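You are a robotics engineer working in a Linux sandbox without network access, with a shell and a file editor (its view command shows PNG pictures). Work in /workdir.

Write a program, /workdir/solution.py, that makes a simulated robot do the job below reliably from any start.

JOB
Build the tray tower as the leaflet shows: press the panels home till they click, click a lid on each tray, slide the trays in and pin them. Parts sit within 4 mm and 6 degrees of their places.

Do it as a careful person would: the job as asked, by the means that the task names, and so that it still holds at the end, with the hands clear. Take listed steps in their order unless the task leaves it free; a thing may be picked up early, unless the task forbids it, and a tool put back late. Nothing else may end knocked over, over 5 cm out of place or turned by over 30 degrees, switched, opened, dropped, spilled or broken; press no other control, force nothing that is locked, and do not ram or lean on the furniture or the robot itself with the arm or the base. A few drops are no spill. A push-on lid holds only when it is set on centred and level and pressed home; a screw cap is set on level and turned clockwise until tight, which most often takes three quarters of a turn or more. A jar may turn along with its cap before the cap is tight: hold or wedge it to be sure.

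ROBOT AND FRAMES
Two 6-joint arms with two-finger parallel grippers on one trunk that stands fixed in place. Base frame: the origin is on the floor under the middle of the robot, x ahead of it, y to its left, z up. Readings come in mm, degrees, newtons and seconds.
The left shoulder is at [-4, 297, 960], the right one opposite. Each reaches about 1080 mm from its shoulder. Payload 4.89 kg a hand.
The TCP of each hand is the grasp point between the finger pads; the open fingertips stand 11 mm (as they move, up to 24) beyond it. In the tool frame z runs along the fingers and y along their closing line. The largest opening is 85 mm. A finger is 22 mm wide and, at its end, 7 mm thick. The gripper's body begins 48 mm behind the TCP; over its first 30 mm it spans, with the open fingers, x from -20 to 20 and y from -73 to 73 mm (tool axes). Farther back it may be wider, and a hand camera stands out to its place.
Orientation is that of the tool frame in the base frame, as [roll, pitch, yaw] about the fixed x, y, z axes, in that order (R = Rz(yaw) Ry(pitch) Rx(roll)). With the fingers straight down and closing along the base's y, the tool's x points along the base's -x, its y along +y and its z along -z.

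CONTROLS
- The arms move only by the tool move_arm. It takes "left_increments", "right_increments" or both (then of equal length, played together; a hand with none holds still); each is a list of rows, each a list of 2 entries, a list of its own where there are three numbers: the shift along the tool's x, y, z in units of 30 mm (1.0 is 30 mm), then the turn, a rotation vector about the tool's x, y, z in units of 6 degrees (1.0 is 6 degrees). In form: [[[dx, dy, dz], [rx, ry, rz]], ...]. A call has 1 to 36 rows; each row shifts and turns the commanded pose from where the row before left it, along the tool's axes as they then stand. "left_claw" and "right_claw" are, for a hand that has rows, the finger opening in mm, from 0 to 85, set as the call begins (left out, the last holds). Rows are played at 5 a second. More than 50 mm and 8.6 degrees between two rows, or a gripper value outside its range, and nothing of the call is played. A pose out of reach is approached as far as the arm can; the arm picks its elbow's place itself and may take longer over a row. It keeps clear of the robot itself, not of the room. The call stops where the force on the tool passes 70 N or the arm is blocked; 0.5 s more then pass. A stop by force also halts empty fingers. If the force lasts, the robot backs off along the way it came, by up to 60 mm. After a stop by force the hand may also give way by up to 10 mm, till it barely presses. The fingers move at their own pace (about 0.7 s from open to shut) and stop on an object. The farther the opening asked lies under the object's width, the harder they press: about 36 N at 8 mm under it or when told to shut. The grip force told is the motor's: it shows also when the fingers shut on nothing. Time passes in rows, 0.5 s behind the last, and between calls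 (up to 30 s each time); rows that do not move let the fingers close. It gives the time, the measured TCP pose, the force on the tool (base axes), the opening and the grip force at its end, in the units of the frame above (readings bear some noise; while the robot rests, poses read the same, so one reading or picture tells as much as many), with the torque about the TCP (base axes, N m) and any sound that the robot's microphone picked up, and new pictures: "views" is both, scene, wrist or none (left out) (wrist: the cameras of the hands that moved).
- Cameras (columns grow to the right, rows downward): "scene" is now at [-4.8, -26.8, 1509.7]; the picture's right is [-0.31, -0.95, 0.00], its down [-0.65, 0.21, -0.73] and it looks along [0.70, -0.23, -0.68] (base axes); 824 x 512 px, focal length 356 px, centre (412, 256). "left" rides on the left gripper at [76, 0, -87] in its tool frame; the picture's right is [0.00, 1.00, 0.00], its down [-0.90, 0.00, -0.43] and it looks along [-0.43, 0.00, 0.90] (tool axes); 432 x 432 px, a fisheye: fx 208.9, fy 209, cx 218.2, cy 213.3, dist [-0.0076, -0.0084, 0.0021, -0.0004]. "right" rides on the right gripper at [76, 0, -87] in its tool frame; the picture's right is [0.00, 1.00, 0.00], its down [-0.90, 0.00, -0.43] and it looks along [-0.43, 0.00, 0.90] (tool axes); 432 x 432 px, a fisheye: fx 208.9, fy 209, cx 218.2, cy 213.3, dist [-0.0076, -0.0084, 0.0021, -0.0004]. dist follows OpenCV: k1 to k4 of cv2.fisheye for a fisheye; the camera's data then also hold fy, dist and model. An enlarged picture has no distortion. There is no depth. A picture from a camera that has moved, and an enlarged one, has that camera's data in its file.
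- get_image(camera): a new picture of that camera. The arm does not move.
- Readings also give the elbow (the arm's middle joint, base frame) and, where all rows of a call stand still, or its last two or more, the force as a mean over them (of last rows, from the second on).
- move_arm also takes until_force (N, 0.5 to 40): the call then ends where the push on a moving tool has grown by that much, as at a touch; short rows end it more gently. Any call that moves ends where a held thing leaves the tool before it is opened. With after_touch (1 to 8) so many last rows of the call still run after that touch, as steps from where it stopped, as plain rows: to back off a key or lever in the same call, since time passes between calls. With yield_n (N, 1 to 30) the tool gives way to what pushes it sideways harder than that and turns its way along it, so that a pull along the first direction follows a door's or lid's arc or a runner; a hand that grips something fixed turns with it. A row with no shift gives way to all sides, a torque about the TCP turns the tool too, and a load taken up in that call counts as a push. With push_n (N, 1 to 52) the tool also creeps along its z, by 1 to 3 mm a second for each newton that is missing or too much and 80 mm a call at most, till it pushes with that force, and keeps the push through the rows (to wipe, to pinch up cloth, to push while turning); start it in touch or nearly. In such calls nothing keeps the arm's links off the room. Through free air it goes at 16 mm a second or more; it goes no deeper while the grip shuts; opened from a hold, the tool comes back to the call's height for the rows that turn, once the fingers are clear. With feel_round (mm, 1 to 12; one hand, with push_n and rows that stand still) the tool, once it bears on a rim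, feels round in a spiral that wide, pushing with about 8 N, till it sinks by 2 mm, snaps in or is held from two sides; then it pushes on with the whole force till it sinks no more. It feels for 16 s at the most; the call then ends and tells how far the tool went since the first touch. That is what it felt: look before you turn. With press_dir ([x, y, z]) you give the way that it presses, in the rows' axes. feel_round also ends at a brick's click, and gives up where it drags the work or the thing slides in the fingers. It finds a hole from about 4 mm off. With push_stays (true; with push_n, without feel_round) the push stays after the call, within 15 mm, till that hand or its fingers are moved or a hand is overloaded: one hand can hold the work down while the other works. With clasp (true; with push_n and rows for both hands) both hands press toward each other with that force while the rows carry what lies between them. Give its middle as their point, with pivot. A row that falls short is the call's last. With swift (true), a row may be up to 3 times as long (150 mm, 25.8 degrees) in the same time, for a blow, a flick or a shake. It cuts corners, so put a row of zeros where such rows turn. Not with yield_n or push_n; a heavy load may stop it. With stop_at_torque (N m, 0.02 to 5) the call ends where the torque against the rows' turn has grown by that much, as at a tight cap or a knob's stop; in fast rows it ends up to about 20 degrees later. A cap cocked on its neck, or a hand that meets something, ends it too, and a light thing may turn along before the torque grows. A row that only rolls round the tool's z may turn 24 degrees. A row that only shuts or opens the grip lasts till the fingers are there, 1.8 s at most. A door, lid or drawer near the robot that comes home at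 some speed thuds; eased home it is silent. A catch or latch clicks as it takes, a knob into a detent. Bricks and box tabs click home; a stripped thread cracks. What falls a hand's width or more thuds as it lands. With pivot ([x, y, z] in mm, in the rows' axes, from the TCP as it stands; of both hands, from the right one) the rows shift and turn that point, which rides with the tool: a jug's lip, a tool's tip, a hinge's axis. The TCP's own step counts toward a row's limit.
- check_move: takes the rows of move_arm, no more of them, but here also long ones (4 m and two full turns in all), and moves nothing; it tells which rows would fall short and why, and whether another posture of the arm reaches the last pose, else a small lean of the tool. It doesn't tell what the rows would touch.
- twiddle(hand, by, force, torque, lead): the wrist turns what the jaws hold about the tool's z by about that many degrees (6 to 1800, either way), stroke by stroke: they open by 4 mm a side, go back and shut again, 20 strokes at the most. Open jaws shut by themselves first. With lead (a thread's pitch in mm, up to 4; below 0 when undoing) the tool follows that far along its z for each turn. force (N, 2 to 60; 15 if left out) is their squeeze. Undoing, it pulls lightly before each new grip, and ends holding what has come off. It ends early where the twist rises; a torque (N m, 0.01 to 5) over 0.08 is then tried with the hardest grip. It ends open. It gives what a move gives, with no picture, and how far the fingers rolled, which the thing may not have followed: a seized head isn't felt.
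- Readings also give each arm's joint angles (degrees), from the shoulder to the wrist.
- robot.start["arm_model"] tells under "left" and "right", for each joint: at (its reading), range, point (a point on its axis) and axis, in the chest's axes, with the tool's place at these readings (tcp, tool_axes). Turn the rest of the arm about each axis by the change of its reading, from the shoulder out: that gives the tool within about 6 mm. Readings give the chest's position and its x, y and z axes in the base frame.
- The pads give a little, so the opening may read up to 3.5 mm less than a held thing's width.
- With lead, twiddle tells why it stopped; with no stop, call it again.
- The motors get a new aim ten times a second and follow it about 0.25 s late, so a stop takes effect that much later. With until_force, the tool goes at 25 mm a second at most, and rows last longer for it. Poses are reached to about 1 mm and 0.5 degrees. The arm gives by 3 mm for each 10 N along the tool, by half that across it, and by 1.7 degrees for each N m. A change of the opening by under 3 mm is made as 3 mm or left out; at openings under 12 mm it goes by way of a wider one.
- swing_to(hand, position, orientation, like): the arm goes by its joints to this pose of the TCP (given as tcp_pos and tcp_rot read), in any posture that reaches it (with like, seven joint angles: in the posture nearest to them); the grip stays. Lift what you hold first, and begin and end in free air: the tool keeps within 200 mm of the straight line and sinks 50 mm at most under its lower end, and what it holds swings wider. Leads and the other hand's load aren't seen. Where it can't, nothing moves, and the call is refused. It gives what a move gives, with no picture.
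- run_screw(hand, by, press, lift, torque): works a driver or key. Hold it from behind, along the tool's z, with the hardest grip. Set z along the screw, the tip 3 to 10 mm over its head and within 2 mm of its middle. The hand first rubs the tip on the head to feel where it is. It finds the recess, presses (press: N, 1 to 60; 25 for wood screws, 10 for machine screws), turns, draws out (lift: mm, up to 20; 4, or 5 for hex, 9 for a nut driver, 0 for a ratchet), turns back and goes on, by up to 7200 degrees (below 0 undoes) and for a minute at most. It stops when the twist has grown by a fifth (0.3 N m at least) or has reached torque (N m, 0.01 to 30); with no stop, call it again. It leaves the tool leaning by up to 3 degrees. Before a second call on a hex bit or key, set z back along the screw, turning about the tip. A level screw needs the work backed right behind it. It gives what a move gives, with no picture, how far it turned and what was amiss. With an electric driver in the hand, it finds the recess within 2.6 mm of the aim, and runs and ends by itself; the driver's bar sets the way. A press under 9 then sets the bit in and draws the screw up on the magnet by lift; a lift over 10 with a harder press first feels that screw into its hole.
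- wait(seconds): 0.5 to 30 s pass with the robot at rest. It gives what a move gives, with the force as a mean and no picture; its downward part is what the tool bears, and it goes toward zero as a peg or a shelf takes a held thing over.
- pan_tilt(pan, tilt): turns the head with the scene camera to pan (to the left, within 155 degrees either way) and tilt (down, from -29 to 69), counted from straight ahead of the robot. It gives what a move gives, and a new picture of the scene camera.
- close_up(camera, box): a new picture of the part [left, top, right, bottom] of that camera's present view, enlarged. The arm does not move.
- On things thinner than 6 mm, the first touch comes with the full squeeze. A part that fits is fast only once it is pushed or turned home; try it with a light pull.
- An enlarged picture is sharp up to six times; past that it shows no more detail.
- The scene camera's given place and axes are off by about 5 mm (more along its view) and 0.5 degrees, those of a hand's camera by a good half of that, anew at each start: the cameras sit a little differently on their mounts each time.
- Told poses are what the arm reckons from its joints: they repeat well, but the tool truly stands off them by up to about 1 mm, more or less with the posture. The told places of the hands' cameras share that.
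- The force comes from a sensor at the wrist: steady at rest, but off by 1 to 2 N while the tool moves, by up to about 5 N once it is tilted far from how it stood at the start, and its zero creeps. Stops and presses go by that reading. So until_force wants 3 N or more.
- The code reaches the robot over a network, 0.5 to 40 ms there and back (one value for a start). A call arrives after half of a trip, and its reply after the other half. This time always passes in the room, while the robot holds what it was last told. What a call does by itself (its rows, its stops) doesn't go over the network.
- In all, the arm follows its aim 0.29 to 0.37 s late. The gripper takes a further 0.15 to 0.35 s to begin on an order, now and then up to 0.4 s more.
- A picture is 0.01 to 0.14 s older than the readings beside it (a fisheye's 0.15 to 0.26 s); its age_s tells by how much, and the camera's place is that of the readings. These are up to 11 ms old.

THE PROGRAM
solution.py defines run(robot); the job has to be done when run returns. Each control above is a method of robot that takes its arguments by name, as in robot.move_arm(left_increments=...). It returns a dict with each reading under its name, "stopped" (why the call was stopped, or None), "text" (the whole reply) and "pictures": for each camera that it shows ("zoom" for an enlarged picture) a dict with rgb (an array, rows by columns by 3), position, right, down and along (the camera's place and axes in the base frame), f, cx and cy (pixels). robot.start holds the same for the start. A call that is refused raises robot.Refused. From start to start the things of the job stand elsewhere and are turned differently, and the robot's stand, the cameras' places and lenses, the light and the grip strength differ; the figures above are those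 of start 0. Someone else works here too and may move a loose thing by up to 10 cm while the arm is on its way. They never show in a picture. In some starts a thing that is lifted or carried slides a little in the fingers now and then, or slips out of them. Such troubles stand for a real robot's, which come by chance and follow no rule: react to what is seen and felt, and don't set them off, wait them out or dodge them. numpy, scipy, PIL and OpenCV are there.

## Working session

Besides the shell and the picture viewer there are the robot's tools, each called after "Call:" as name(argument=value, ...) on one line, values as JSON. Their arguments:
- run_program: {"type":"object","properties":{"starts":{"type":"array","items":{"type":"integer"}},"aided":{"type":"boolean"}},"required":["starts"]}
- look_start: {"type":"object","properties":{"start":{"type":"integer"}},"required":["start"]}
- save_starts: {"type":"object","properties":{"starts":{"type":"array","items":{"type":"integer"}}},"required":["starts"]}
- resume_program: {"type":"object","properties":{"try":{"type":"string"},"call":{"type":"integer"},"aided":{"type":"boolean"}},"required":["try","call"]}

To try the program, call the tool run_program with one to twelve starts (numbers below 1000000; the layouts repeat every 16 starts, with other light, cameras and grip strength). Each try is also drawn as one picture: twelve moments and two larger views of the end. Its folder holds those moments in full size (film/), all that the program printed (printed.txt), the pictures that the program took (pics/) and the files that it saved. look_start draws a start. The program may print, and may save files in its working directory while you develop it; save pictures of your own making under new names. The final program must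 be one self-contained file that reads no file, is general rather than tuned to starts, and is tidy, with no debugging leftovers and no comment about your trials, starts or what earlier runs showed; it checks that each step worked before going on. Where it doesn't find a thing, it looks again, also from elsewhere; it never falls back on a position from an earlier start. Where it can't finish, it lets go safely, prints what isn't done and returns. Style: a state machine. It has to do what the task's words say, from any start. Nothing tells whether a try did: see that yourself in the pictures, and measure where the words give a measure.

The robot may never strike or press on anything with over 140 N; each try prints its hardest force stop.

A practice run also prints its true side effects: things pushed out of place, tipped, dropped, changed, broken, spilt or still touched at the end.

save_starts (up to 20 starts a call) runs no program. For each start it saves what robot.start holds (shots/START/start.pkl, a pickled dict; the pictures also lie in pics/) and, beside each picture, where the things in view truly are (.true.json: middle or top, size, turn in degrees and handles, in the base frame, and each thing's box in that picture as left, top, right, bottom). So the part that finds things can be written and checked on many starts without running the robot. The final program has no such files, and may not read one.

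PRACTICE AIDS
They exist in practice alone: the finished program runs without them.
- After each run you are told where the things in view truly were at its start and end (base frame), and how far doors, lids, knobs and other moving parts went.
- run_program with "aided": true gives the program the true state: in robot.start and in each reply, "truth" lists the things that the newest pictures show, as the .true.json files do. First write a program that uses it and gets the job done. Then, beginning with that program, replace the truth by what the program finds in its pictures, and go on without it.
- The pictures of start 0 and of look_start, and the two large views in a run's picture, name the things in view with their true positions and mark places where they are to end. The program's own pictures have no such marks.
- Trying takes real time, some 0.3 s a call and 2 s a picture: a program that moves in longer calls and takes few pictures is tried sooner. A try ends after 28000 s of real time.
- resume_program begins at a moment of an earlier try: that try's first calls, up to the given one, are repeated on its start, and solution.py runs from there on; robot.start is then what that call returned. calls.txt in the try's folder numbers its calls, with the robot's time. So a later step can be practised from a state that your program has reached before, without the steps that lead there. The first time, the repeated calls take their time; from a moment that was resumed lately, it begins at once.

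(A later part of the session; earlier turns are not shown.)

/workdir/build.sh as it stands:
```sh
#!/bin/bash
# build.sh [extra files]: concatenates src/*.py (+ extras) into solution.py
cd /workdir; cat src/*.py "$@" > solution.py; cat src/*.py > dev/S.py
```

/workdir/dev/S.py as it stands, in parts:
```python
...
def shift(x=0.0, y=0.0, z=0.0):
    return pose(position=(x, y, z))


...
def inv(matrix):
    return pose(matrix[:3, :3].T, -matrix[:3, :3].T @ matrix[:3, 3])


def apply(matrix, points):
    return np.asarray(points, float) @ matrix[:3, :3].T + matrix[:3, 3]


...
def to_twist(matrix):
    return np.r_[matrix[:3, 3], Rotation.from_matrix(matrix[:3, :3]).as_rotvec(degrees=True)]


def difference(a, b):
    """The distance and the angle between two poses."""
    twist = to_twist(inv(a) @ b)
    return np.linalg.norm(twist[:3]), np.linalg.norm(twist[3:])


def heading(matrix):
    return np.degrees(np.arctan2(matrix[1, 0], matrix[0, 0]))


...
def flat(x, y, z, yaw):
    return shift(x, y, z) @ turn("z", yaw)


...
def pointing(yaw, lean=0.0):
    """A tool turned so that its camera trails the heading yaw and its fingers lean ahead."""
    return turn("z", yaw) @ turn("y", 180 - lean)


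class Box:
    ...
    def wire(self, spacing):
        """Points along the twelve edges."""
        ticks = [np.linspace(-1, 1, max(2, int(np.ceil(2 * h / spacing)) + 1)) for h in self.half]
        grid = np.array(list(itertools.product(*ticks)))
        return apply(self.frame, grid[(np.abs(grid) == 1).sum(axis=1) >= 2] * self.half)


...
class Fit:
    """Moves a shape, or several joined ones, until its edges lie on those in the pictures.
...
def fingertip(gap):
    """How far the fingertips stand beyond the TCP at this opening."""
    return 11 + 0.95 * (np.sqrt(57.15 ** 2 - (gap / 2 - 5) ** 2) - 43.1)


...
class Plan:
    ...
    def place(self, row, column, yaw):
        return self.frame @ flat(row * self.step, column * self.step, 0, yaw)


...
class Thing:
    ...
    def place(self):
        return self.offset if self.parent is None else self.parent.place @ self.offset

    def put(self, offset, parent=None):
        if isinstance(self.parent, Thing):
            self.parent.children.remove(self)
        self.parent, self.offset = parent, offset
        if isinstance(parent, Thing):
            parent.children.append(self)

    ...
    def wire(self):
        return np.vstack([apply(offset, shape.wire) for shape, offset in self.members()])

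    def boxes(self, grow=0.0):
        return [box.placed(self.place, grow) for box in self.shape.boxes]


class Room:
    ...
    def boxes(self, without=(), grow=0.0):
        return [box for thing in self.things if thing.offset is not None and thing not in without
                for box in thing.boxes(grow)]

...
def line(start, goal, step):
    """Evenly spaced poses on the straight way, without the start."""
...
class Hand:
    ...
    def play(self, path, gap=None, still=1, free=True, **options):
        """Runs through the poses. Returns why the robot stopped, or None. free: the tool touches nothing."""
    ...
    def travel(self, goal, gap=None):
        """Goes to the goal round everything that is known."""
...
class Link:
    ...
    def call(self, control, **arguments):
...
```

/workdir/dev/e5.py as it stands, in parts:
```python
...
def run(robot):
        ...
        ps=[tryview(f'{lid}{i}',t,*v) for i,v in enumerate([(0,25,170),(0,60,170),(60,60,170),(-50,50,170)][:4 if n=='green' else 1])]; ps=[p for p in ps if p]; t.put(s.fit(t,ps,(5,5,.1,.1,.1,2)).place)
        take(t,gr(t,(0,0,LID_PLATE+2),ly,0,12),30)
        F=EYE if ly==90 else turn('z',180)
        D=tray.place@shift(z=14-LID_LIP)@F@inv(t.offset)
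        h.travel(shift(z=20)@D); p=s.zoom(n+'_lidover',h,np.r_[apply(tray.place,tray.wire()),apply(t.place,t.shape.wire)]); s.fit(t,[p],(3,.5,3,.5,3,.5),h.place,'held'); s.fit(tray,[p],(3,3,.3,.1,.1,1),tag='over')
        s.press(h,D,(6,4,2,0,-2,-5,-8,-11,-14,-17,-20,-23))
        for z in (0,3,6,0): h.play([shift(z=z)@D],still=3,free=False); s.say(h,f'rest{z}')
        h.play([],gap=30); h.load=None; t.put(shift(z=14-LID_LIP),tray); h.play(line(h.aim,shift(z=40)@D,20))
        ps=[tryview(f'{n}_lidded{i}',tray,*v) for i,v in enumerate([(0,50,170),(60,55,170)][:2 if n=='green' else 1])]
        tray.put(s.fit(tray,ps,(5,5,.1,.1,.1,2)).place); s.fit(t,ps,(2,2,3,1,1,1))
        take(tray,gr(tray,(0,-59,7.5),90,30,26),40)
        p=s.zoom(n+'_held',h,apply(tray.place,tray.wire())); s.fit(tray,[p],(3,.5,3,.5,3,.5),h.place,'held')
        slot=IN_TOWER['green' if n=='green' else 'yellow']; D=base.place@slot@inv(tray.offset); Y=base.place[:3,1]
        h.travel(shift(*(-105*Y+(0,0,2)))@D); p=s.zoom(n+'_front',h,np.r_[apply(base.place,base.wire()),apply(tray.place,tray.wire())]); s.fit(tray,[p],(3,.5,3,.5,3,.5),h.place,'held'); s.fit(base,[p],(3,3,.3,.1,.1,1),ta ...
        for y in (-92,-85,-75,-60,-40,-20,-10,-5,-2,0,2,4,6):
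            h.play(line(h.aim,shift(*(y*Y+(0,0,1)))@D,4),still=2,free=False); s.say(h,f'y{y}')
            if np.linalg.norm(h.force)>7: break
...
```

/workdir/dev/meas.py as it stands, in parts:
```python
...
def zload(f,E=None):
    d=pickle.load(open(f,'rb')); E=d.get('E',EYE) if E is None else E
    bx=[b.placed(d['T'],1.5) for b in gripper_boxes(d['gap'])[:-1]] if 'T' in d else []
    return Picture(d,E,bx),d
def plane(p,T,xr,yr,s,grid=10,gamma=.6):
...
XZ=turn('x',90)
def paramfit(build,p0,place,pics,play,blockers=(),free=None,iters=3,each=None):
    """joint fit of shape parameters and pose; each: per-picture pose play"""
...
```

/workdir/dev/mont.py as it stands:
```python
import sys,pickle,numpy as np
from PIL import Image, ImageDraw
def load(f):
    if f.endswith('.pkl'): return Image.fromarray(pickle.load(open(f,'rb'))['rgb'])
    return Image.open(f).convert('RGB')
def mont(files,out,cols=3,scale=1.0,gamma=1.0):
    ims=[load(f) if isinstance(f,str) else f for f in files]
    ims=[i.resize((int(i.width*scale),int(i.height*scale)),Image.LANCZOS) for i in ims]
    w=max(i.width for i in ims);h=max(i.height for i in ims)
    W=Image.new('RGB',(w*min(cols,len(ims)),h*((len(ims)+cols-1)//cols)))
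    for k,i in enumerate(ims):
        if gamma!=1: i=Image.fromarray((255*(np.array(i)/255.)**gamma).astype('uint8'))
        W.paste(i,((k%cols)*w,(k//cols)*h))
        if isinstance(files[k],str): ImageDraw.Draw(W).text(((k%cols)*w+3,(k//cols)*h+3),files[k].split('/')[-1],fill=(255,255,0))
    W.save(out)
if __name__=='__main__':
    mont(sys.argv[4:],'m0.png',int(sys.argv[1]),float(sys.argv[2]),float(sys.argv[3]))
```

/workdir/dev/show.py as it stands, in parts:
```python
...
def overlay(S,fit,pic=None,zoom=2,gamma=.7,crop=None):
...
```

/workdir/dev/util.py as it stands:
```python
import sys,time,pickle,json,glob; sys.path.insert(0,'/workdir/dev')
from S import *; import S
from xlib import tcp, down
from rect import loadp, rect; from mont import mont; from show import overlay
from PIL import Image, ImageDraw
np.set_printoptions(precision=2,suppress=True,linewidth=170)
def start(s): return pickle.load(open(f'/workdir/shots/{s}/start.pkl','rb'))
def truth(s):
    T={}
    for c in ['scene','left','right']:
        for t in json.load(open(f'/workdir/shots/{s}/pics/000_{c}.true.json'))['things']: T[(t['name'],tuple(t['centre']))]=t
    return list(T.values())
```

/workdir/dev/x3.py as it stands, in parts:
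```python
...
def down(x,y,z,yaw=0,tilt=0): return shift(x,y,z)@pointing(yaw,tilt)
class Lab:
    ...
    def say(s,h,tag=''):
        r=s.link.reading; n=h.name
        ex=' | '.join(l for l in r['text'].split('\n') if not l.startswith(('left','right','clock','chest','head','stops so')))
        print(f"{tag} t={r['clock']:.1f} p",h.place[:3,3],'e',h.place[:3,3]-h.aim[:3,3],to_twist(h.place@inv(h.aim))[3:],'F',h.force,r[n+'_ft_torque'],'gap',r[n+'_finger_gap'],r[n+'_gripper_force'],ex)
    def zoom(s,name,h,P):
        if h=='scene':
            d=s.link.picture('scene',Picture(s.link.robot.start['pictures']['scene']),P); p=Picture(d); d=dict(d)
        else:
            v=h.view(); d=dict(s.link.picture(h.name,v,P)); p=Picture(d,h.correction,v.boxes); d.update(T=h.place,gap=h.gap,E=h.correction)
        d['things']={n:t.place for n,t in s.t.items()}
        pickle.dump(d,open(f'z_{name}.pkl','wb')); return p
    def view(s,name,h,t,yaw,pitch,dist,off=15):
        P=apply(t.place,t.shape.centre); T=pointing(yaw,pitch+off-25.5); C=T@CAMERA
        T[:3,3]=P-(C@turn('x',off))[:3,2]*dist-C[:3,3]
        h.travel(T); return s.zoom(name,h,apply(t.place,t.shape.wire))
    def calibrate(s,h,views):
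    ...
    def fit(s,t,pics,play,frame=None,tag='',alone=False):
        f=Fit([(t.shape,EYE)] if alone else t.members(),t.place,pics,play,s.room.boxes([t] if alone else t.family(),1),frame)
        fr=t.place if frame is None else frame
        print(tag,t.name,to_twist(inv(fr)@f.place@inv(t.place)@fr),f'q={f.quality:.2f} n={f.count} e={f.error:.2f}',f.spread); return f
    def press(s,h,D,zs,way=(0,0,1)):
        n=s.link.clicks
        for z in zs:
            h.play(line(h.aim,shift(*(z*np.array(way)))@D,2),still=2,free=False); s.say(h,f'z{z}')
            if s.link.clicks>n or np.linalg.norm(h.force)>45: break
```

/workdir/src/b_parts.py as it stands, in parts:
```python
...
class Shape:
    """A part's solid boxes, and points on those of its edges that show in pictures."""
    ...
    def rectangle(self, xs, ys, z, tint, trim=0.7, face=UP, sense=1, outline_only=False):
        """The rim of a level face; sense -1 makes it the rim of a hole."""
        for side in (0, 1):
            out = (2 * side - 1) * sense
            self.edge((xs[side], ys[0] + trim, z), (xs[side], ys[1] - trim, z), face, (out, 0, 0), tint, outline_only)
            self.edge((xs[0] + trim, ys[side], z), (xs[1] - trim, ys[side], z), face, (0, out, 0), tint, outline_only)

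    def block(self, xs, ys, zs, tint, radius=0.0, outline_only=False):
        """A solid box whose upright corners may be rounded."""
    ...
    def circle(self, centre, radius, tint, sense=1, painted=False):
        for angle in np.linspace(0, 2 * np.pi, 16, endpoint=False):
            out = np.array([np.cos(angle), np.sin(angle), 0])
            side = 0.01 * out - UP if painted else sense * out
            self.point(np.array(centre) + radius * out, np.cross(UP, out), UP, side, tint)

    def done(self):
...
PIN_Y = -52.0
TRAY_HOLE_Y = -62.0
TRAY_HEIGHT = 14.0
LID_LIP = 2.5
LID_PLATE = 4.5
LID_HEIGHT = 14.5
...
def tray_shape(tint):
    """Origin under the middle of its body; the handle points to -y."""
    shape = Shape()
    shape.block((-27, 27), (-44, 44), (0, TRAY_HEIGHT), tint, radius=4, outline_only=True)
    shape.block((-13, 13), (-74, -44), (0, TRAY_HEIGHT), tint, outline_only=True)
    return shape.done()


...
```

View /workdir/m0.png

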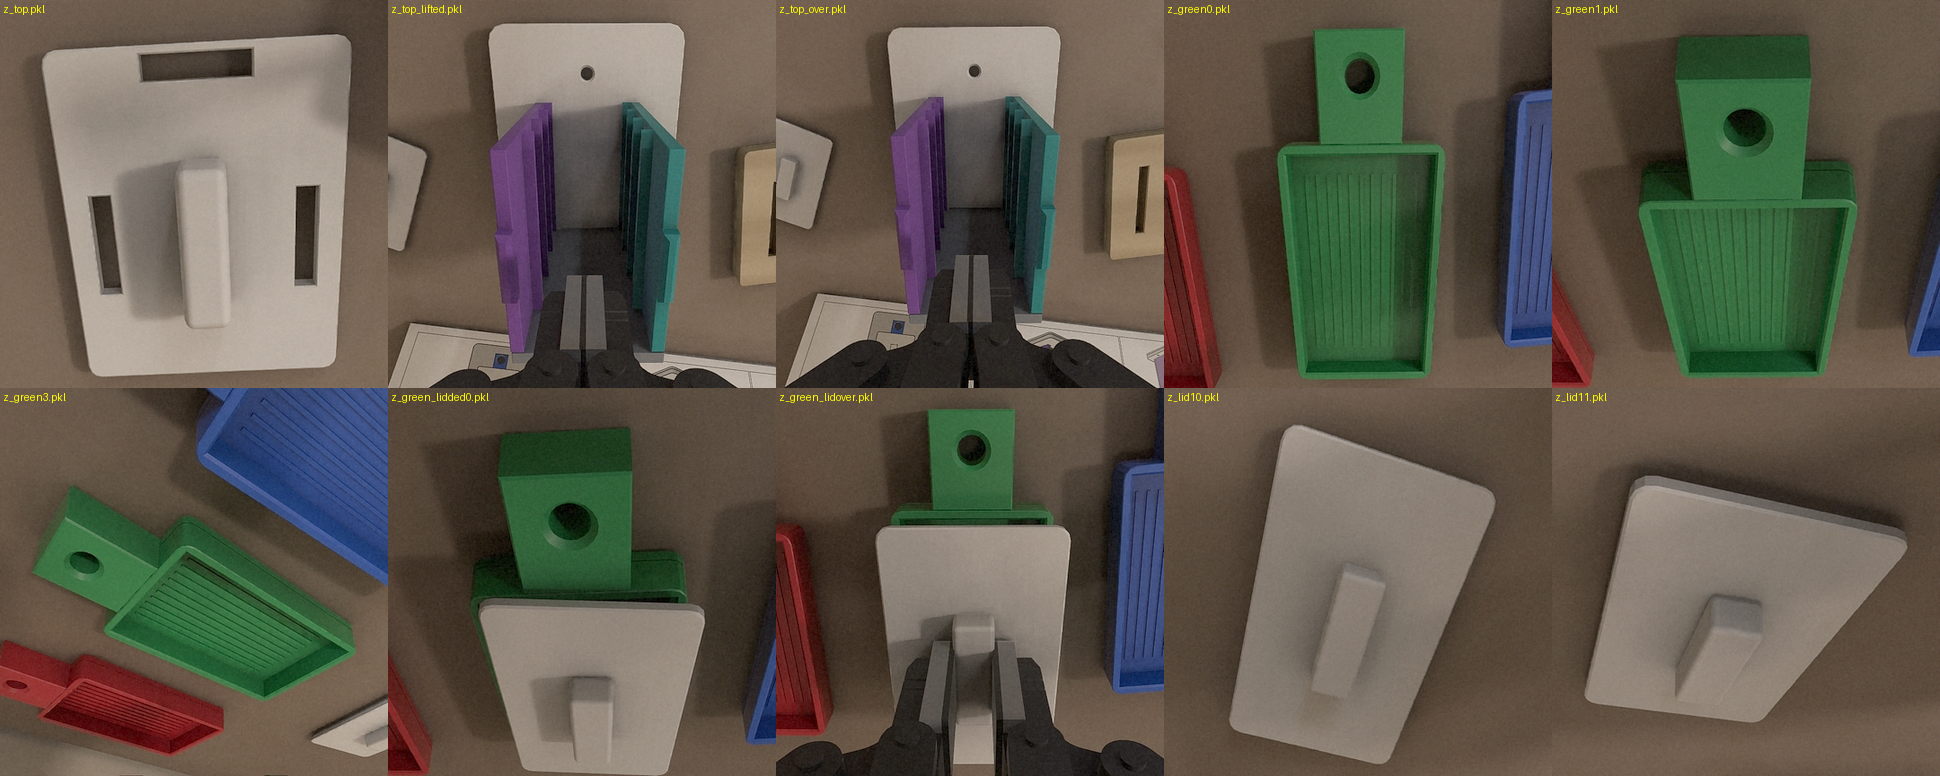

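```bash
cd /workdir && cat > t.py <<'E'
import sys; sys.path.insert(0,'dev')
from meas import *
R='runs/008_start2/z_'
ps=[zload(R+f'lid1{i}.pkl') for i in range(2)]; T=ps[0][1]['things']['lid1']; pics=[p for p,_ in ps]
def lid(hx,hy,z0,z1):
    s=Shape(); s.block((-hx,hx),(-hy,hy),(z0,z1),'white',radius=4); s.boxes.append(Box((-6,6),(-18,18),(z1,14.5))); return s.done()
p,pl=paramfit(lid,dict(hx=27,hy=44,z0=2,z1=4.5),T,pics,(5,5,.01,.3,.3,3))
ims=[overlay(S,Fit(lid(**p),pl[0],[q],(.01,)*6,search=False),zoom=1.5) for q in pics]
ims.append(plane(pics[1],pl[0]@shift(y=-18)@XZ,(-30,30),(-10,30),10,5))
ps=[zload(R+f'green{i}.pkl') for i in (0,1,3)]; T=ps[0][1]['things']['green']; pics=[p for p,_ in ps]
def tray(hx,hy,z0,z1,w,hw,he,hh,hy0,r):
    s=Shape(); s.block((-hx,hx),(-hy,hy),(z0,z1),'green',radius=4); s.block((-hw,hw),(he,-44),(z0,hh),'green'); s.rectangle((-hx+w,hx-w),(-hy+w,hy-w),z1,'green',sense=-1)
    s.circle((0,hy0,hh-1.8),r,'green',sense=-1); return s.done()
p,pl=paramfit(tray,dict(hx=27,hy=44,z0=0,z1=14,w=2.5,hw=13,he=-74,hh=14,hy0=-62,r=4.2),T,pics,(5,5,.01,.3,.3,3))
ims+=[overlay(S,Fit(tray(**p),pl[0],[q],(.01,)*6,search=False),zoom=1.5) for q in pics]
mont(ims,'m0.png',3)
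q,d=zload(R+'green_lidded0.pkl'); q2,d2=zload(R+'green_lidover.pkl')
mont([plane(pics[0],pl[0]@shift(z=14),(-35,35),(-80,50),8,5),plane(q,pl[0]@shift(y=-44)@XZ,(-35,35),(-10,35),10,5),Image.fromarray(q2.rgb.astype('uint8')).resize((864,864),Image.LANCZOS)],'m1.png',3)
E
python3 t.py
```

```text
{'hx': '27.02±0.03', 'hy': '44.13±0.08', 'z0': '3.74±0.08', 'z1': '5.79±0.07'} good 0.82 rms 0.14
    [ 0.17 -0.53  0.    0.09  0.02 -0.31]
{'hx': '27.04±0.03', 'hy': '43.98±0.07', 'z0': '1.28±0.11', 'z1': '13.82±0.06', 'w': '3.00±0.04', 'hw': '13.08±0.05', 'he': '-74.11±0.07', 'hh': '14.14±0.13', 'hy0': '-62.62±0.11', 'r': '4.50±0.07'} good 0.75 rms 0.23
    [-0.05  0.22  0.    0.23  0.35 -0.33]
```

View /workdir/m0.png

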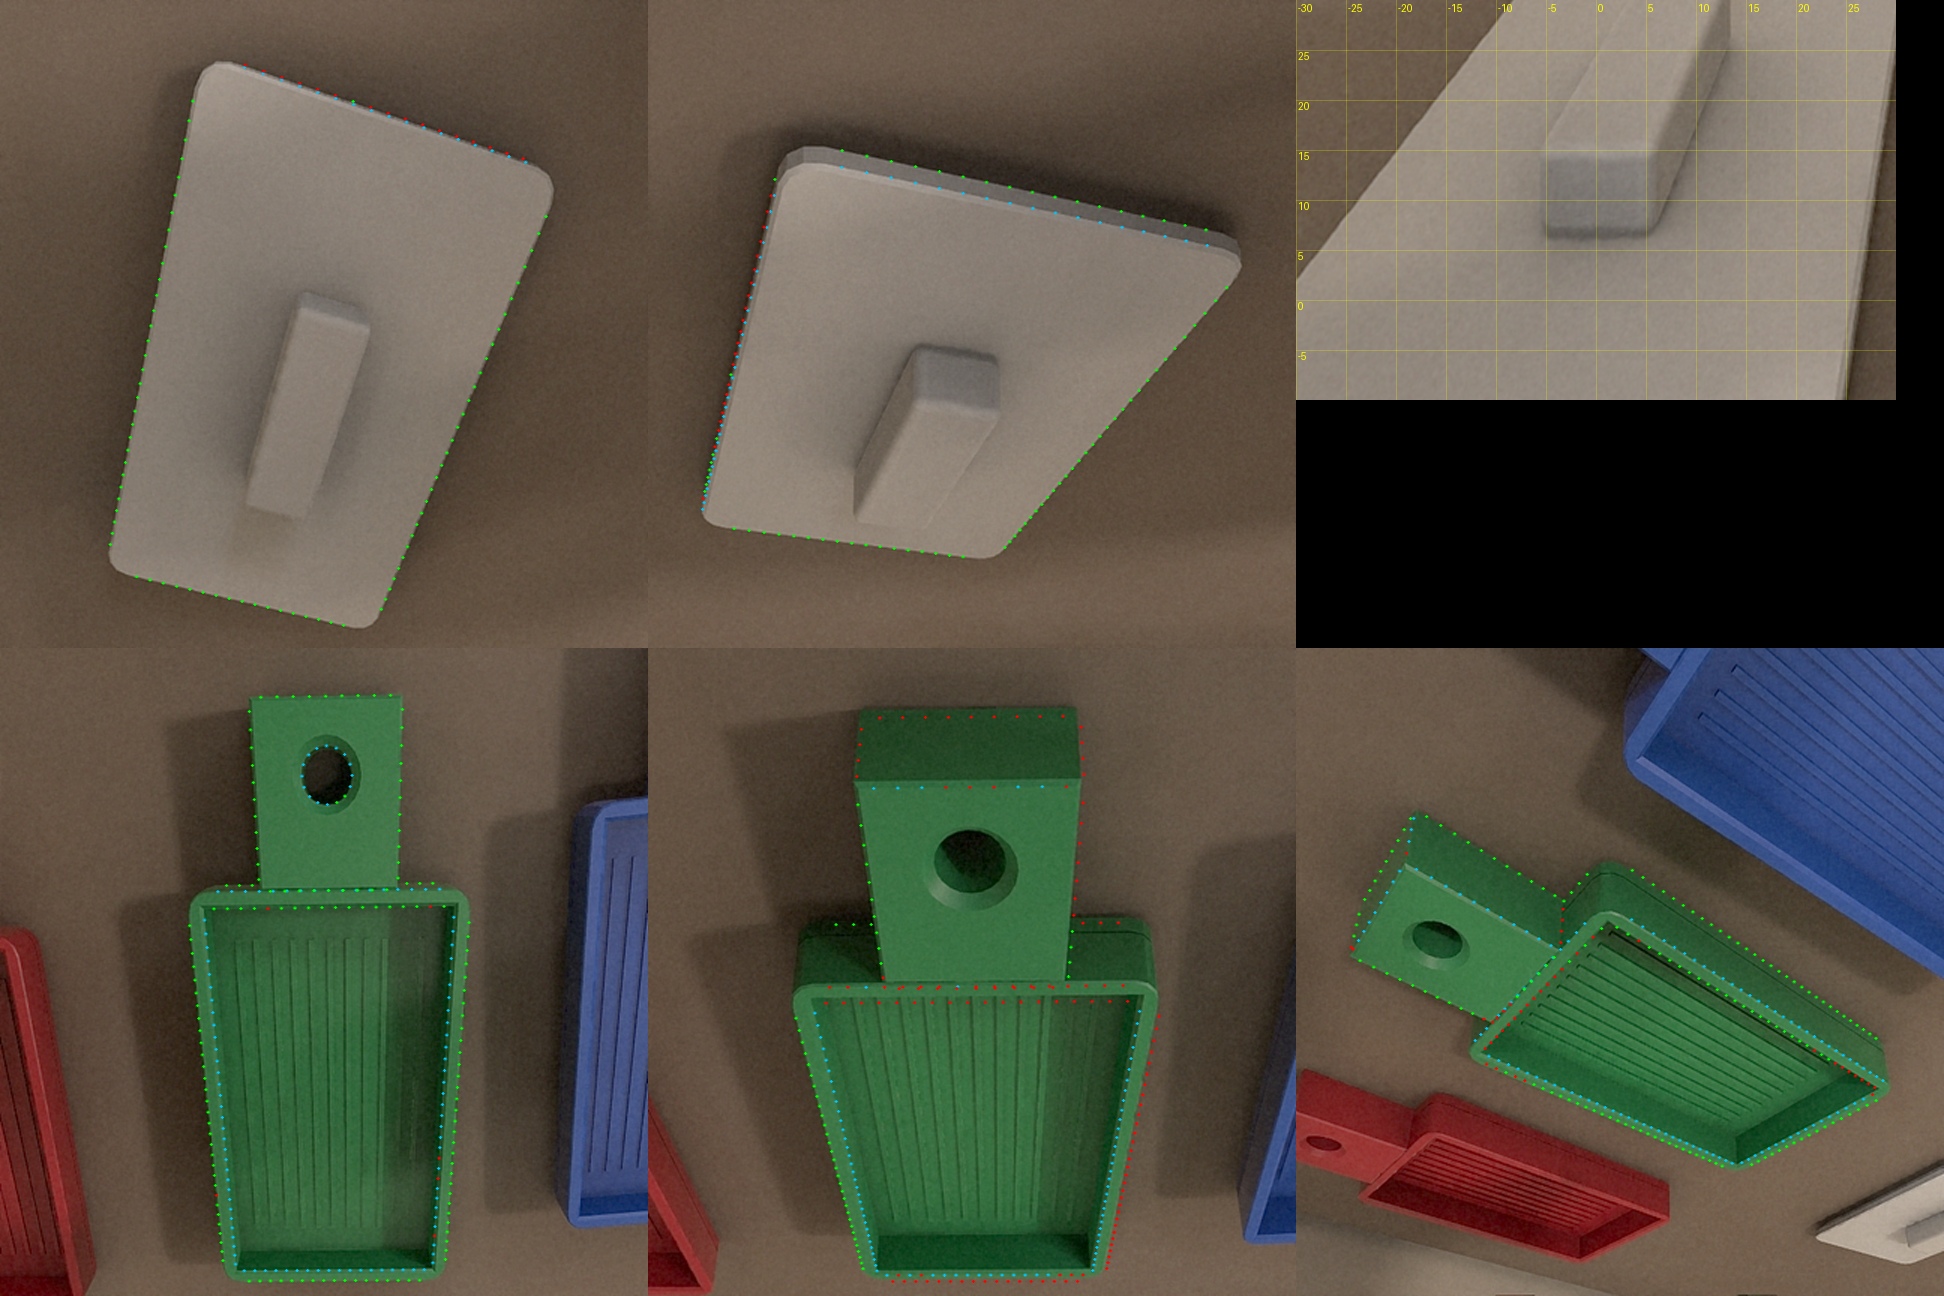

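View /workdir/m1.png

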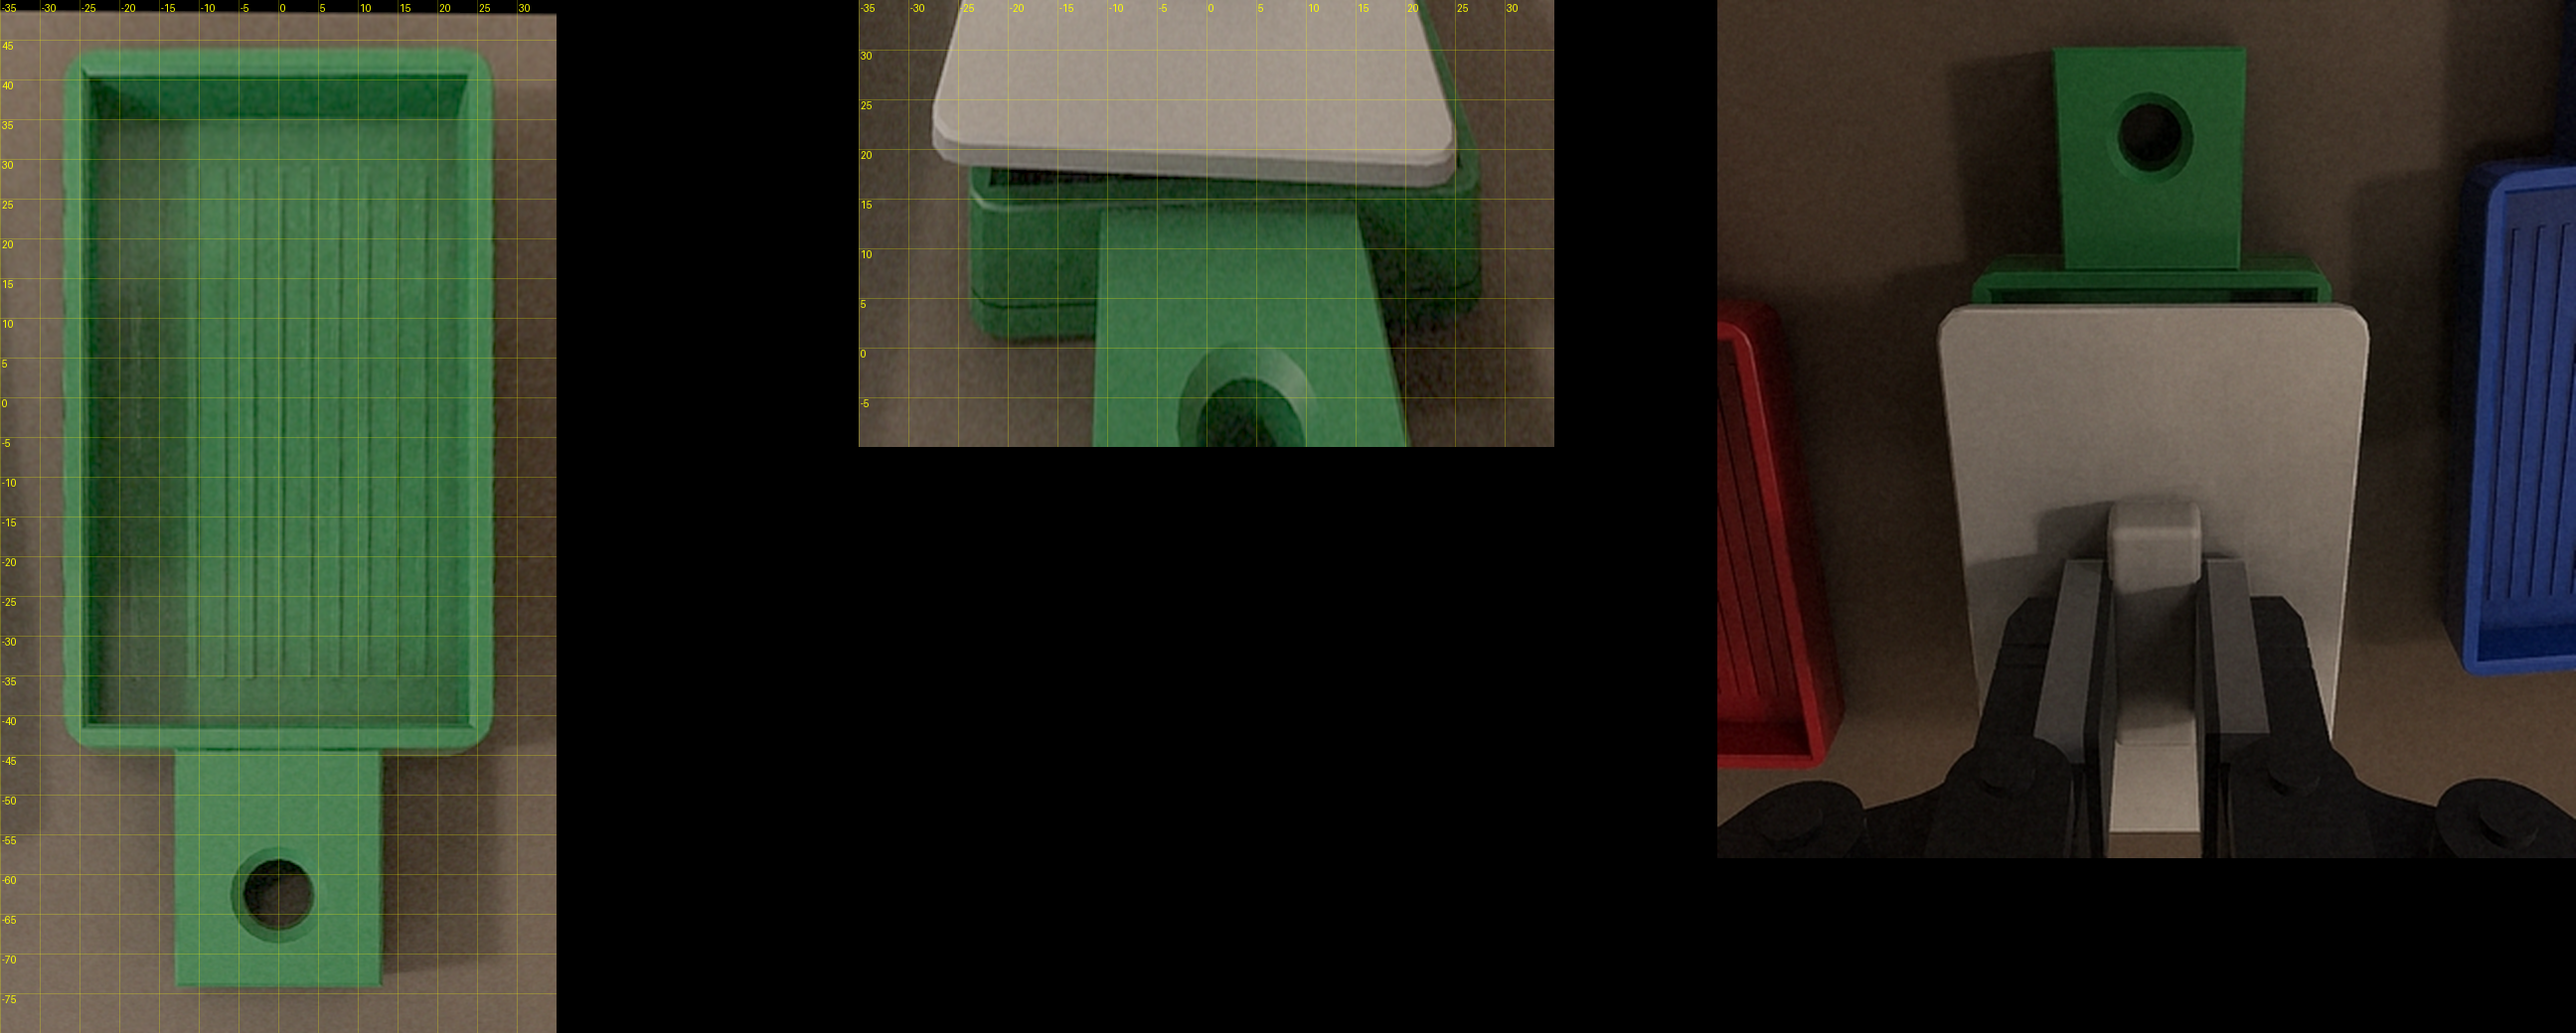

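```bash
cd /workdir && python3 - <<'E'
p='/workdir/src/b_parts.py'; s=open(p).read()
s=s.replace('LID_LIP = 2.5','LID_LIP = 3.7').replace('LID_PLATE = 4.5','LID_PLATE = 6.0').replace('TRAY_HOLE_Y = -62.0','TRAY_HOLE_Y = -62.5')
s=s.replace('''    shape.block((-13, 13), (-74, -44), (0, TRAY_HEIGHT), tint, outline_only=True)
''','''    shape.block((-13, 13), (-74, -44), (0, TRAY_HEIGHT), tint, outline_only=True)
    shape.circle((0, TRAY_HOLE_Y, TRAY_HEIGHT - 1.5), 4.5, tint, sense=-1)
''')
open(p,'w').write(s)
E
cat > dev/x4.py <<'E'
def gr(t,local,yaw,lean,gap):
    return shift(*apply(t.place,local))@pointing(heading(t.place)+yaw,lean)@shift(z=-fingertip(gap))
def tryview(s,h,n,t,*a):
    try: return s.view(n,h,t,*a)
    except Setback as e: print(n,a,e)
def take(s,h,t,G,gap,lift=25):
    for k in range(2):
        h.travel(shift(z=35)@G(),gap=gap); p=s.zoom(t.name+'_hover',h,apply(t.place,t.wire())); f=s.fit(t,[p],(3,3,.1,.1,.1,2),tag='hover')
        if f.quality>.4 or t.name=='pin': break
        tr=[x for x in s.link.call('get_image',camera='scene')['truth'] if t.name in x['name']][0]; print('MOVED',tr)
        t.put(flat(*tr['centre'][:2],740,tr['yaw'])@shift(y={'top':-4.25}.get(t.name,15)))
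    if t.name!='pin': t.put(f.place)
    g=G(); h.play(line(h.aim,g,10)); h.play([],gap=0); s.say(h,'grip '+t.name); t.put(inv(h.place)@t.place,h); h.load=t
    h.play(line(h.aim,shift(z=lift)@g,5),still=3); s.say(h,'lift')
E
cat > dev/e6.py <<'E'
def run(robot):
    s=Lab(robot); h=s.R; base=s.t['base']
    s.L.travel(down(420,590,1150))
    s.calibrate(h,[(10,10,240),(10,40,240),(70,30,240),(-45,30,240)])
    t=s.t['lid1']; tray=s.t['green']
    take(s,h,t,lambda:gr(t,(0,0,LID_PLATE+1.5),90,0,12),30)
    p=s.zoom('lid_held',h,apply(t.place,t.wire())); t.put(inv(h.place)@s.fit(t,[p],(3,1,1,.5,3,.5),h.place,'held').place,h)
    h.travel(down(600,-100,1000,90,55))
    try:
        s.view('under0',s.L,t,-90,58,200); s.view('under1',s.L,t,-60,62,200)
    except Setback as e: print(e)
    s.L.travel(down(420,590,1150))
    def over(y,z,tag):
        D=tray.place@shift(z=14-LID_LIP)@inv(t.offset); T=tray.place@shift(y=y,z=z)@inv(tray.place)@D
        h.play(line(h.aim,T,20)) if difference(h.aim,T)[0]<70 else h.travel(T)
        p=s.zoom(tag,h,np.r_[apply(tray.place,tray.wire()),apply(t.place,t.shape.wire)])
        t.put(inv(h.place)@s.fit(t,[p],(3,1,.5,.5,3,.5),h.place,'held').place,h); tray.put(s.fit(tray,[p],(3,3,.3,.1,.1,1),tag=tag).place)
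        return tray.place@shift(z=14-LID_LIP)@inv(t.offset)
    over(45,20,'ahead'); D=over(0,12,'over')
    for dx,dy in ((0,0),(.8,0),(-.8,0),(1.6,0),(-1.6,0),(0,.8),(0,-.8),(0,1.6),(0,-1.6),(0,2.5),(0,-2.5),(2.5,0),(1.2,1.2),(-1.2,-1.2)):
        Q=tray.place@shift(dx,dy)@inv(tray.place)@D
        h.play(line(h.aim,shift(z=6)@Q,4)); h.play(line(h.aim,shift(z=0.5)@Q,1.5),still=2,free=False)
        print('try',dx,dy,'lid in tray',to_twist(inv(tray.place@shift(z=14-LID_LIP))@t.place),'F',h.force,s.link.reading['right_ft_torque'],s.link.clicks)
        if s.link.clicks: break
        h.play(line(h.aim,shift(z=12)@Q,3),free=False); D=over(0,12,'again')
    h.play(line(h.aim,shift(z=6)@D,4)); s.press(h,D,(2,0,-2,-4,-6,-9,-12,-15,-18))
    for z in (0,3,6,0): h.play([shift(z=z)@D],still=3,free=False); s.say(h,f'rest{z}')
    h.play([],gap=30); h.load=None; t.put(shift(z=14-LID_LIP),tray); h.play(line(h.aim,shift(z=40)@D,20))
    for i,v in enumerate([(0,55,170),(-50,55,170)]): tryview(s,h,f'lidded{i}',tray,*v)
E
./build.sh dev/x3.py dev/x4.py dev/e6.py
```

```text
(no output)
```

Call:
run_program(starts=[2], aided=true)

```text
start 2: the program ran to its end; ended at 162 s after 114 calls; force stops 1, the hardest at 75 N; side effects: none; picture: runs/009_start2/film.png
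truly, at the start (base frame, mm): tower base middle [773.0, -150.0, 749.0], turned -83.0 degrees; green drill tray middle [601.0, -421.0, 747.0], turned -89.0 degrees; yellow drill tray middle [574.0, -188.0, 747.0], turned 65.0 degrees; red drill tray middle [609.0, -510.0, 747.0], turned -91.0 degrees; blue drill tray middle [585.0, -344.0, 747.0], turned -84.0 degrees; locking pin middle [576.0, 125.0, 815.0], turned -109.0 degrees; teal tower side middle [764.0, 157.0, 822.0], turned -76.0 degrees; tower back middle [785.0, 77.0, 822.0], turned -76.0 degrees; purple tower side middle [805.0, -3.0, 822.0], turned -76.0 degrees; tower top middle [633.0, 22.0, 754.0], turned 93.0 degrees; tray lid middle [753.0, -429.0, 747.0], turned 8.0 degrees; tray lid middle [822.0, -302.0, 747.0], turned -106.0 degrees; tray lid middle [885.0, -514.0, 747.0], turned -180.0 degrees; tray lid middle [874.0, -405.0, 747.0], turned 108.0 degrees; pin block middle [576.0, 125.0, 762.0], turned -109.0 degrees; panel rack middle [785.0, 77.0, 749.0], turned -76.0 degrees
truly, at the end (base frame, mm): tower base middle [773.0, -150.0, 749.0], turned -83.0 degrees; green drill tray middle [604.0, -420.0, 747.0], turned -87.0 degrees; yellow drill tray middle [574.0, -188.0, 747.0], turned 65.0 degrees; red drill tray middle [609.0, -510.0, 747.0], turned -91.0 degrees; blue drill tray middle [585.0, -344.0, 747.0], turned -84.0 degrees; locking pin middle [576.0, 125.0, 815.0], turned -109.0 degrees; teal tower side middle [764.0, 157.0, 822.0], turned -76.0 degrees; tower back middle [785.0, 77.0, 822.0], turned -76.0 degrees; purple tower side middle [805.0, -3.0, 822.0], turned -76.0 degrees; tower top middle [633.0, 22.0, 754.0], turned 93.0 degrees; tray lid middle [753.0, -429.0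, 747.0], turned 8.0 degrees; tray lid middle [617.0, -419.0, 761.0], turned -88.0 degrees; tray lid middle [885.0, -514.0, 747.0], turned -180.0 degrees; tray lid middle [874.0, -405.0, 747.0], turned 108.0 degrees
in green [ 0.  0.  0. -0.  0.  0.] q=0.00 n=0 e=inf [inf inf inf inf inf inf]
try 2.5 0 lid in tray [-0.16 -0.03 -1.46 -0.02 -0.22  0.39] F [-11.9   3.6  65.9] [0.21, 0.47, -0.03] 0
held lid1 [-0.35 -1.8  -8.85 -0.   -0.   -0.  ] q=0.00 n=0 e=inf [inf inf inf inf inf inf]
again green [-0.  0.  0.  0.  0.  0.] q=0.00 n=0 e=inf [inf inf inf inf inf inf]
try 1.2 1.2 lid in tray [-0.04  1.29 -1.63 -0.12 -0.22  0.39] F [-0.6  0.2  5.6] [0.01, -0.1, 0.0] 0
held lid1 [-0.35 -1.8  -8.85 -0.   -0.    0.  ] q=0.00 n=0 e=inf [inf inf inf inf inf inf]
again green [-0.  0.  0.  0.  0.  0.] q=0.00 n=0 e=inf [inf inf inf inf inf inf]
try -1.2 -1.2 lid in tray [-0.43 -0.07 -1.46  0.18 -0.12  0.18] F [-2.6 -2.8 53. ] [0.14, 0.88, 0.23] 0
held lid1 [-0.35 -1.8  -8.85 -0.   -0.    0.  ] q=0.00 n=0 e=inf [inf inf inf inf inf inf]
again green [-0.  0.  0.  0.  0.  0.] q=0.00 n=0 e=inf [inf inf inf inf inf inf]
z2 t=137.9 p [ 618.1 -423.9  782.4] e [-0.78 -0.09 -1.72] [ 0.3   0.03 -0.36] F [-1.1  0.4  8.2] [0.1, 0.03, -0.01] gap 12.0 40.4 
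z0 t=139.2 p [ 618.3 -423.9  782.4] e [-0.58 -0.09  0.28] [ 0.29  0.13 -0.26] F [-1.8  0.1 13.8] [0.04, 0.04, -0.02] gap 12.0 41.0 
z-2 t=140.4 p [ 618.6 -423.9  782.4] e [-0.28 -0.09  2.28] [ 0.19  0.13 -0.25] F [-2.4  0.3 18.5] [0.21, 0.41, 0.0] gap 12.0 40.7 
z-4 t=141.6 p [ 618.7 -424.   782.6] e [-0.18 -0.19  4.48] [ 0.19  0.13 -0.25] F [-4.   0.  24.2] [0.22, 0.64, 0.02] gap 12.0 40.6 
z-6 t=142.8 p [ 618.9 -424.   782.6] e [ 0.02 -0.19  6.48] [ 0.19  0.13 -0.25] F [-6.7  1.  28.1] [-0.13, -0.04, 0.03] gap 12.0 41.1 
z-9 t=144.3 p [ 618.9 -424.   782.6] e [ 0.02 -0.19  9.48] [ 0.2  -0.07 -0.25] F [-5.3  0.7 35.1] [0.05, 0.17, 0.05] gap 12.0 41.1 
z-12 t=145.7 p [ 618.9 -424.   782.5] e [ 0.02 -0.19 12.38] [ 0.2  -0.07 -0.25] F [-5.3  0.5 40.2] [0.04, 0.21, -0.09] gap 12.0 40.8 
z-15 t=147.1 p [ 619.  -424.   782.5] e [ 0.12 -0.19 15.38] [ 0.1  -0.07 -0.25] F [-8.   1.7 48.3] [-0.06, 0.19, 0.01] gap 12.0 41.1 
rest0 t=148.5 p [ 618.9 -424.   782.5] e [ 0.02 -0.19  0.38] [ 0.3  -0.07 -0.26] F [ 1.8 -0.2 11.6] [-0.04, 0.14, -0.02] gap 12.0 41.1 
rest3 t=150.0 p [ 618.4 -423.9  782.6] e [-0.48 -0.09 -2.52] [ 0.3  -0.17 -0.26] F [ 1.2 -0.1  7.6] [0.03, 0.0, -0.02] gap 12.0 40.6 
rest6 t=151.4 p [ 618.1 -423.9  783.7] e [-0.78 -0.09 -4.42] [ 0.2  -0.07 -0.25] F [0.  0.2 0.1] [-0.04, 0.0, 0.0] gap 12.0 40.7 
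rest0 t=152.8 p [ 618.5 -423.8  782.4] e [-0.38  0.01  0.28] [ 0.2  -0.07 -0.25] F [-1.4  0.2  9. ] [-0.06, -0.16, -0.02] gap 12.0 40.8
```

```bash
cd /workdir && cut -c1-200 runs/009_start2/printed.txt | head -40; ls runs/009_start2; python3 dev/mont.py 3 1.4 0.6 runs/009_start2/z_under*.pkl runs/009_start2/z_{ahead,over,again,lidded0,lidded1}.pkl
```

```text
cal right [ 1.76  0.82  0.29  0.06 -0.1   0.13  0.59  0.09 -0.1  -0.36] [0.42 0.2  0.1  0.11 0.29 0.13]
hover lid1 [ 0.09  0.41 -0.06 -0.06  0.   -0.23] q=1.00 n=67 e=0.22 [0.05 0.05 0.08 0.08 0.1  0.12]
grip lid1 t=24.9 p [ 822.2 -302.1  772. ] e [-0.1   0.06  0.13] [ 0.02 -0.12  0.07] F [ 0.  -0.1  0.7] [0.02, 0.0, 0.0] gap 12.0 40.5 
lift t=27.1 p [ 822.  -302.1  796.9] e [-0.28  0.07  0.09] [ 0.06  0.22 -0.28] F [ 0.  -0.4 -0.2] [0.05, -0.01, -0.03] gap 12.0 41.0 
held lid1 [ 0.06  0.41  0.07  0.04  0.03 -0.14] q=1.00 n=58 e=0.18 [0.07 0.23 0.12 0.42 0.16 0.12]
held lid1 [ 0.06 -0.01 -0.08  0.02 -0.06 -0.06] q=0.98 n=58 e=0.15 [0.18 0.27 0.24 0.47 0.38 0.24]
ahead green [ 0.37  0.52  0.06 -0.   -0.   -0.31] q=0.95 n=90 e=0.25 [0.1  0.09 0.22 0.1  0.1  0.13]
held lid1 [-0.13 -0.08 -0.06 -0.01 -0.15  0.03] q=1.00 n=59 e=0.17 [0.1  0.25 0.16 0.45 0.21 0.17]
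over green [-0.    0.3   0.    0.01  0.   -0.09] q=0.96 n=61 e=0.36 [0.31 0.05 0.26 0.1  0.1  0.28]
try 0 0 lid in tray [ 0.1  -0.13  1.84  0.12 -0.14 -0.27] F [-0.4  0.1  3. ] [0.0, -0.08, -0.01] 0
held lid1 [ 0.34  0.16  0.03 -0.03 -0.03 -0.04] q=1.00 n=59 e=0.19 [0.11 0.25 0.16 0.45 0.22 0.16]
again green [-0.06 -0.49  0.02  0.    0.   -0.03] q=0.96 n=61 e=0.37 [0.29 0.05 0.26 0.1  0.1  0.27]
try 0.8 0 lid in tray [ 0.59  0.44  1.69  0.15 -0.11 -0.2 ] F [ 0.2 -0.6  2.8] [0.1, 0.0, -0.01] 0
held lid1 [ 0.02 -0.11  0.14  0.02  0.02 -0.  ] q=1.00 n=58 e=0.17 [0.11 0.25 0.17 0.45 0.22 0.17]
again green [ 1.1   0.2  -0.    0.   -0.   -0.42] q=0.96 n=61 e=0.39 [0.3  0.05 0.27 0.1  0.1  0.28]
try -0.8 0 lid in tray [-0.81 -0.    1.75  0.12  0.28  0.22] F [ 0.  -0.2  3.2] [-0.04, 0.01, 0.01] 0
held lid1 [-0.11 -0.03 -0.04 -0.02 -0.01 -0.  ] q=1.00 n=58 e=0.22 [0.11 0.25 0.17 0.45 0.22 0.17]
again green [-0.37  0.2   0.01  0.01  0.    0.18] q=0.98 n=61 e=0.45 [0.32 0.05 0.27 0.1  0.1  0.29]
try 1.6 0 lid in tray [ 1.57  0.37  3.08  0.23 -0.41  0.04] F [-1.   0.2  6.9] [-0.14, -0.18, -0.01] 0
held lid1 [-0.14 -0.1  -0.12  0.07  0.17 -0.06] q=1.00 n=59 e=0.24 [0.1  0.25 0.16 0.45 0.21 0.17]
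again green [-0.68  0.65  0.01  0.   -0.   -0.56] q=0.98 n=61 e=0.46 [0.31 0.05 0.27 0.1  0.1  0.29]
try -1.6 0 lid in tray [-1.52  0.43  3.29  0.16  0.42  0.15] F [-0.7  0.4  7.5] [0.14, 0.16, -0.01] 0
held lid1 [ 0.14  0.19 -0.04 -0.05  0.15  0.07] q=1.00 n=59 e=0.20 [0.11 0.25 0.16 0.45 0.22 0.16]
again green [1.17 0.02 0.02 0.   0.   2.31] q=0.96 n=61 e=0.37 [0.33 0.06 0.26 0.1  0.1  0.31]
try 0 0.8 lid in tray [-0.02  0.68  1.72  0.01  0.17 -0.13] F [-0.1  0.1  3.9] [-0.08, 0.01, -0.01] 0
held lid1 [-0.2   0.2  -0.09 -0.02 -0.    0.01] q=1.00 n=58 e=0.19 [0.11 0.25 0.17 0.45 0.22 0.17]
again green [ 0.08  0.63  0.01  0.    0.   -0.06] q=0.94 n=61 e=0.40 [0.33 0.06 0.27 0.1  0.1  0.31]
try 0 -0.8 lid in tray [ 0.79 -0.43  2.   -0.09 -0.22 -0.08] F [ 0.1 -0.3  3.4] [0.03, -0.02, 0.01] 0
held lid1 [ 0.41  0.08  0.1  -0.06 -0.01 -0.01] q=1.00 n=58 e=0.14 [0.15 0.21 0.29 0.39 0.23 0.16]
again green [ 0.79 -0.84 -0.01  0.    0.    0.48] q=0.98 n=61 e=0.41 [0.31 0.06 0.28 0.1  0.1  0.29]
try 0 1.6 lid in tray [ 0.28  2.18  3.3   0.42 -0.16 -0.05] F [-1.5  0.   6.8] [-0.06, -0.19, -0.02] 0
held lid1 [-0.35  0.06  0.03  0.07 -0.16 -0.01] q=1.00 n=58 e=0.18 [0.23 0.1  0.49 0.13 0.29 0.16]
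again green [-0.11 -0.54  0.02 -0.01 -0.   -0.16] q=0.98 n=61 e=0.41 [0.28 0.17 0.27 0.09 0.1  0.25]
try 0 -1.6 lid in tray [-0.01 -0.82  5.56  0.09  0.17  0.12] F [ 0.3 -0.2 10. ] [0.15, -0.01, -0.01] 0
held lid1 [ 1.7  -0.07 -0.06 -0.22 -1.67 -0.22] q=0.70 n=60 e=0.31 [0.28 0.25 0.49 0.38 0.82 0.2 ]
again green [-0.26  0.47 -0.26 -0.06 -0.04  0.32] q=0.81 n=61 e=0.53 [0.46 0.23 0.26 0.09 0.1  0.45]
try 0 2.5 lid in tray [ 0.24  3.11  5.18  0.72 -0.08  0.02] F [-2.6 -0.2 12.8] [0.1, -0.3, 0.02] 0
held lid1 [-0.69  0.65 -0.1  -0.31  0.17  0.16] q=0.63 n=60 e=0.22 [0.3  0.27 0.49 0.36 0.74 0.19]
again green [-0.28  0.39  0.01  0.    0.   -0.06] q=1.00 n=16 e=0.62 [0.96 0.35 0.3  0.1  0.1  0.95]
try 0 -2.5 lid in tray [-0.22 -1.59  5.56  0.25  0.03 -0.08] F [-1.3  3.  28.4] [0.07, 0.11, 0.01] 0
calls.txt
film
film.png
pics
printed.txt
solution.py
z_again.pkl
z_ahead.pkl
z_calright0.pkl
z_calright1.pkl
z_calright2.pkl
z_calright3.pkl
z_lid1_hover.pkl
z_lid_held.pkl
z_lidded0.pkl
z_lidded1.pkl
z_over.pkl
z_under0.pkl
z_under1.pkl
```

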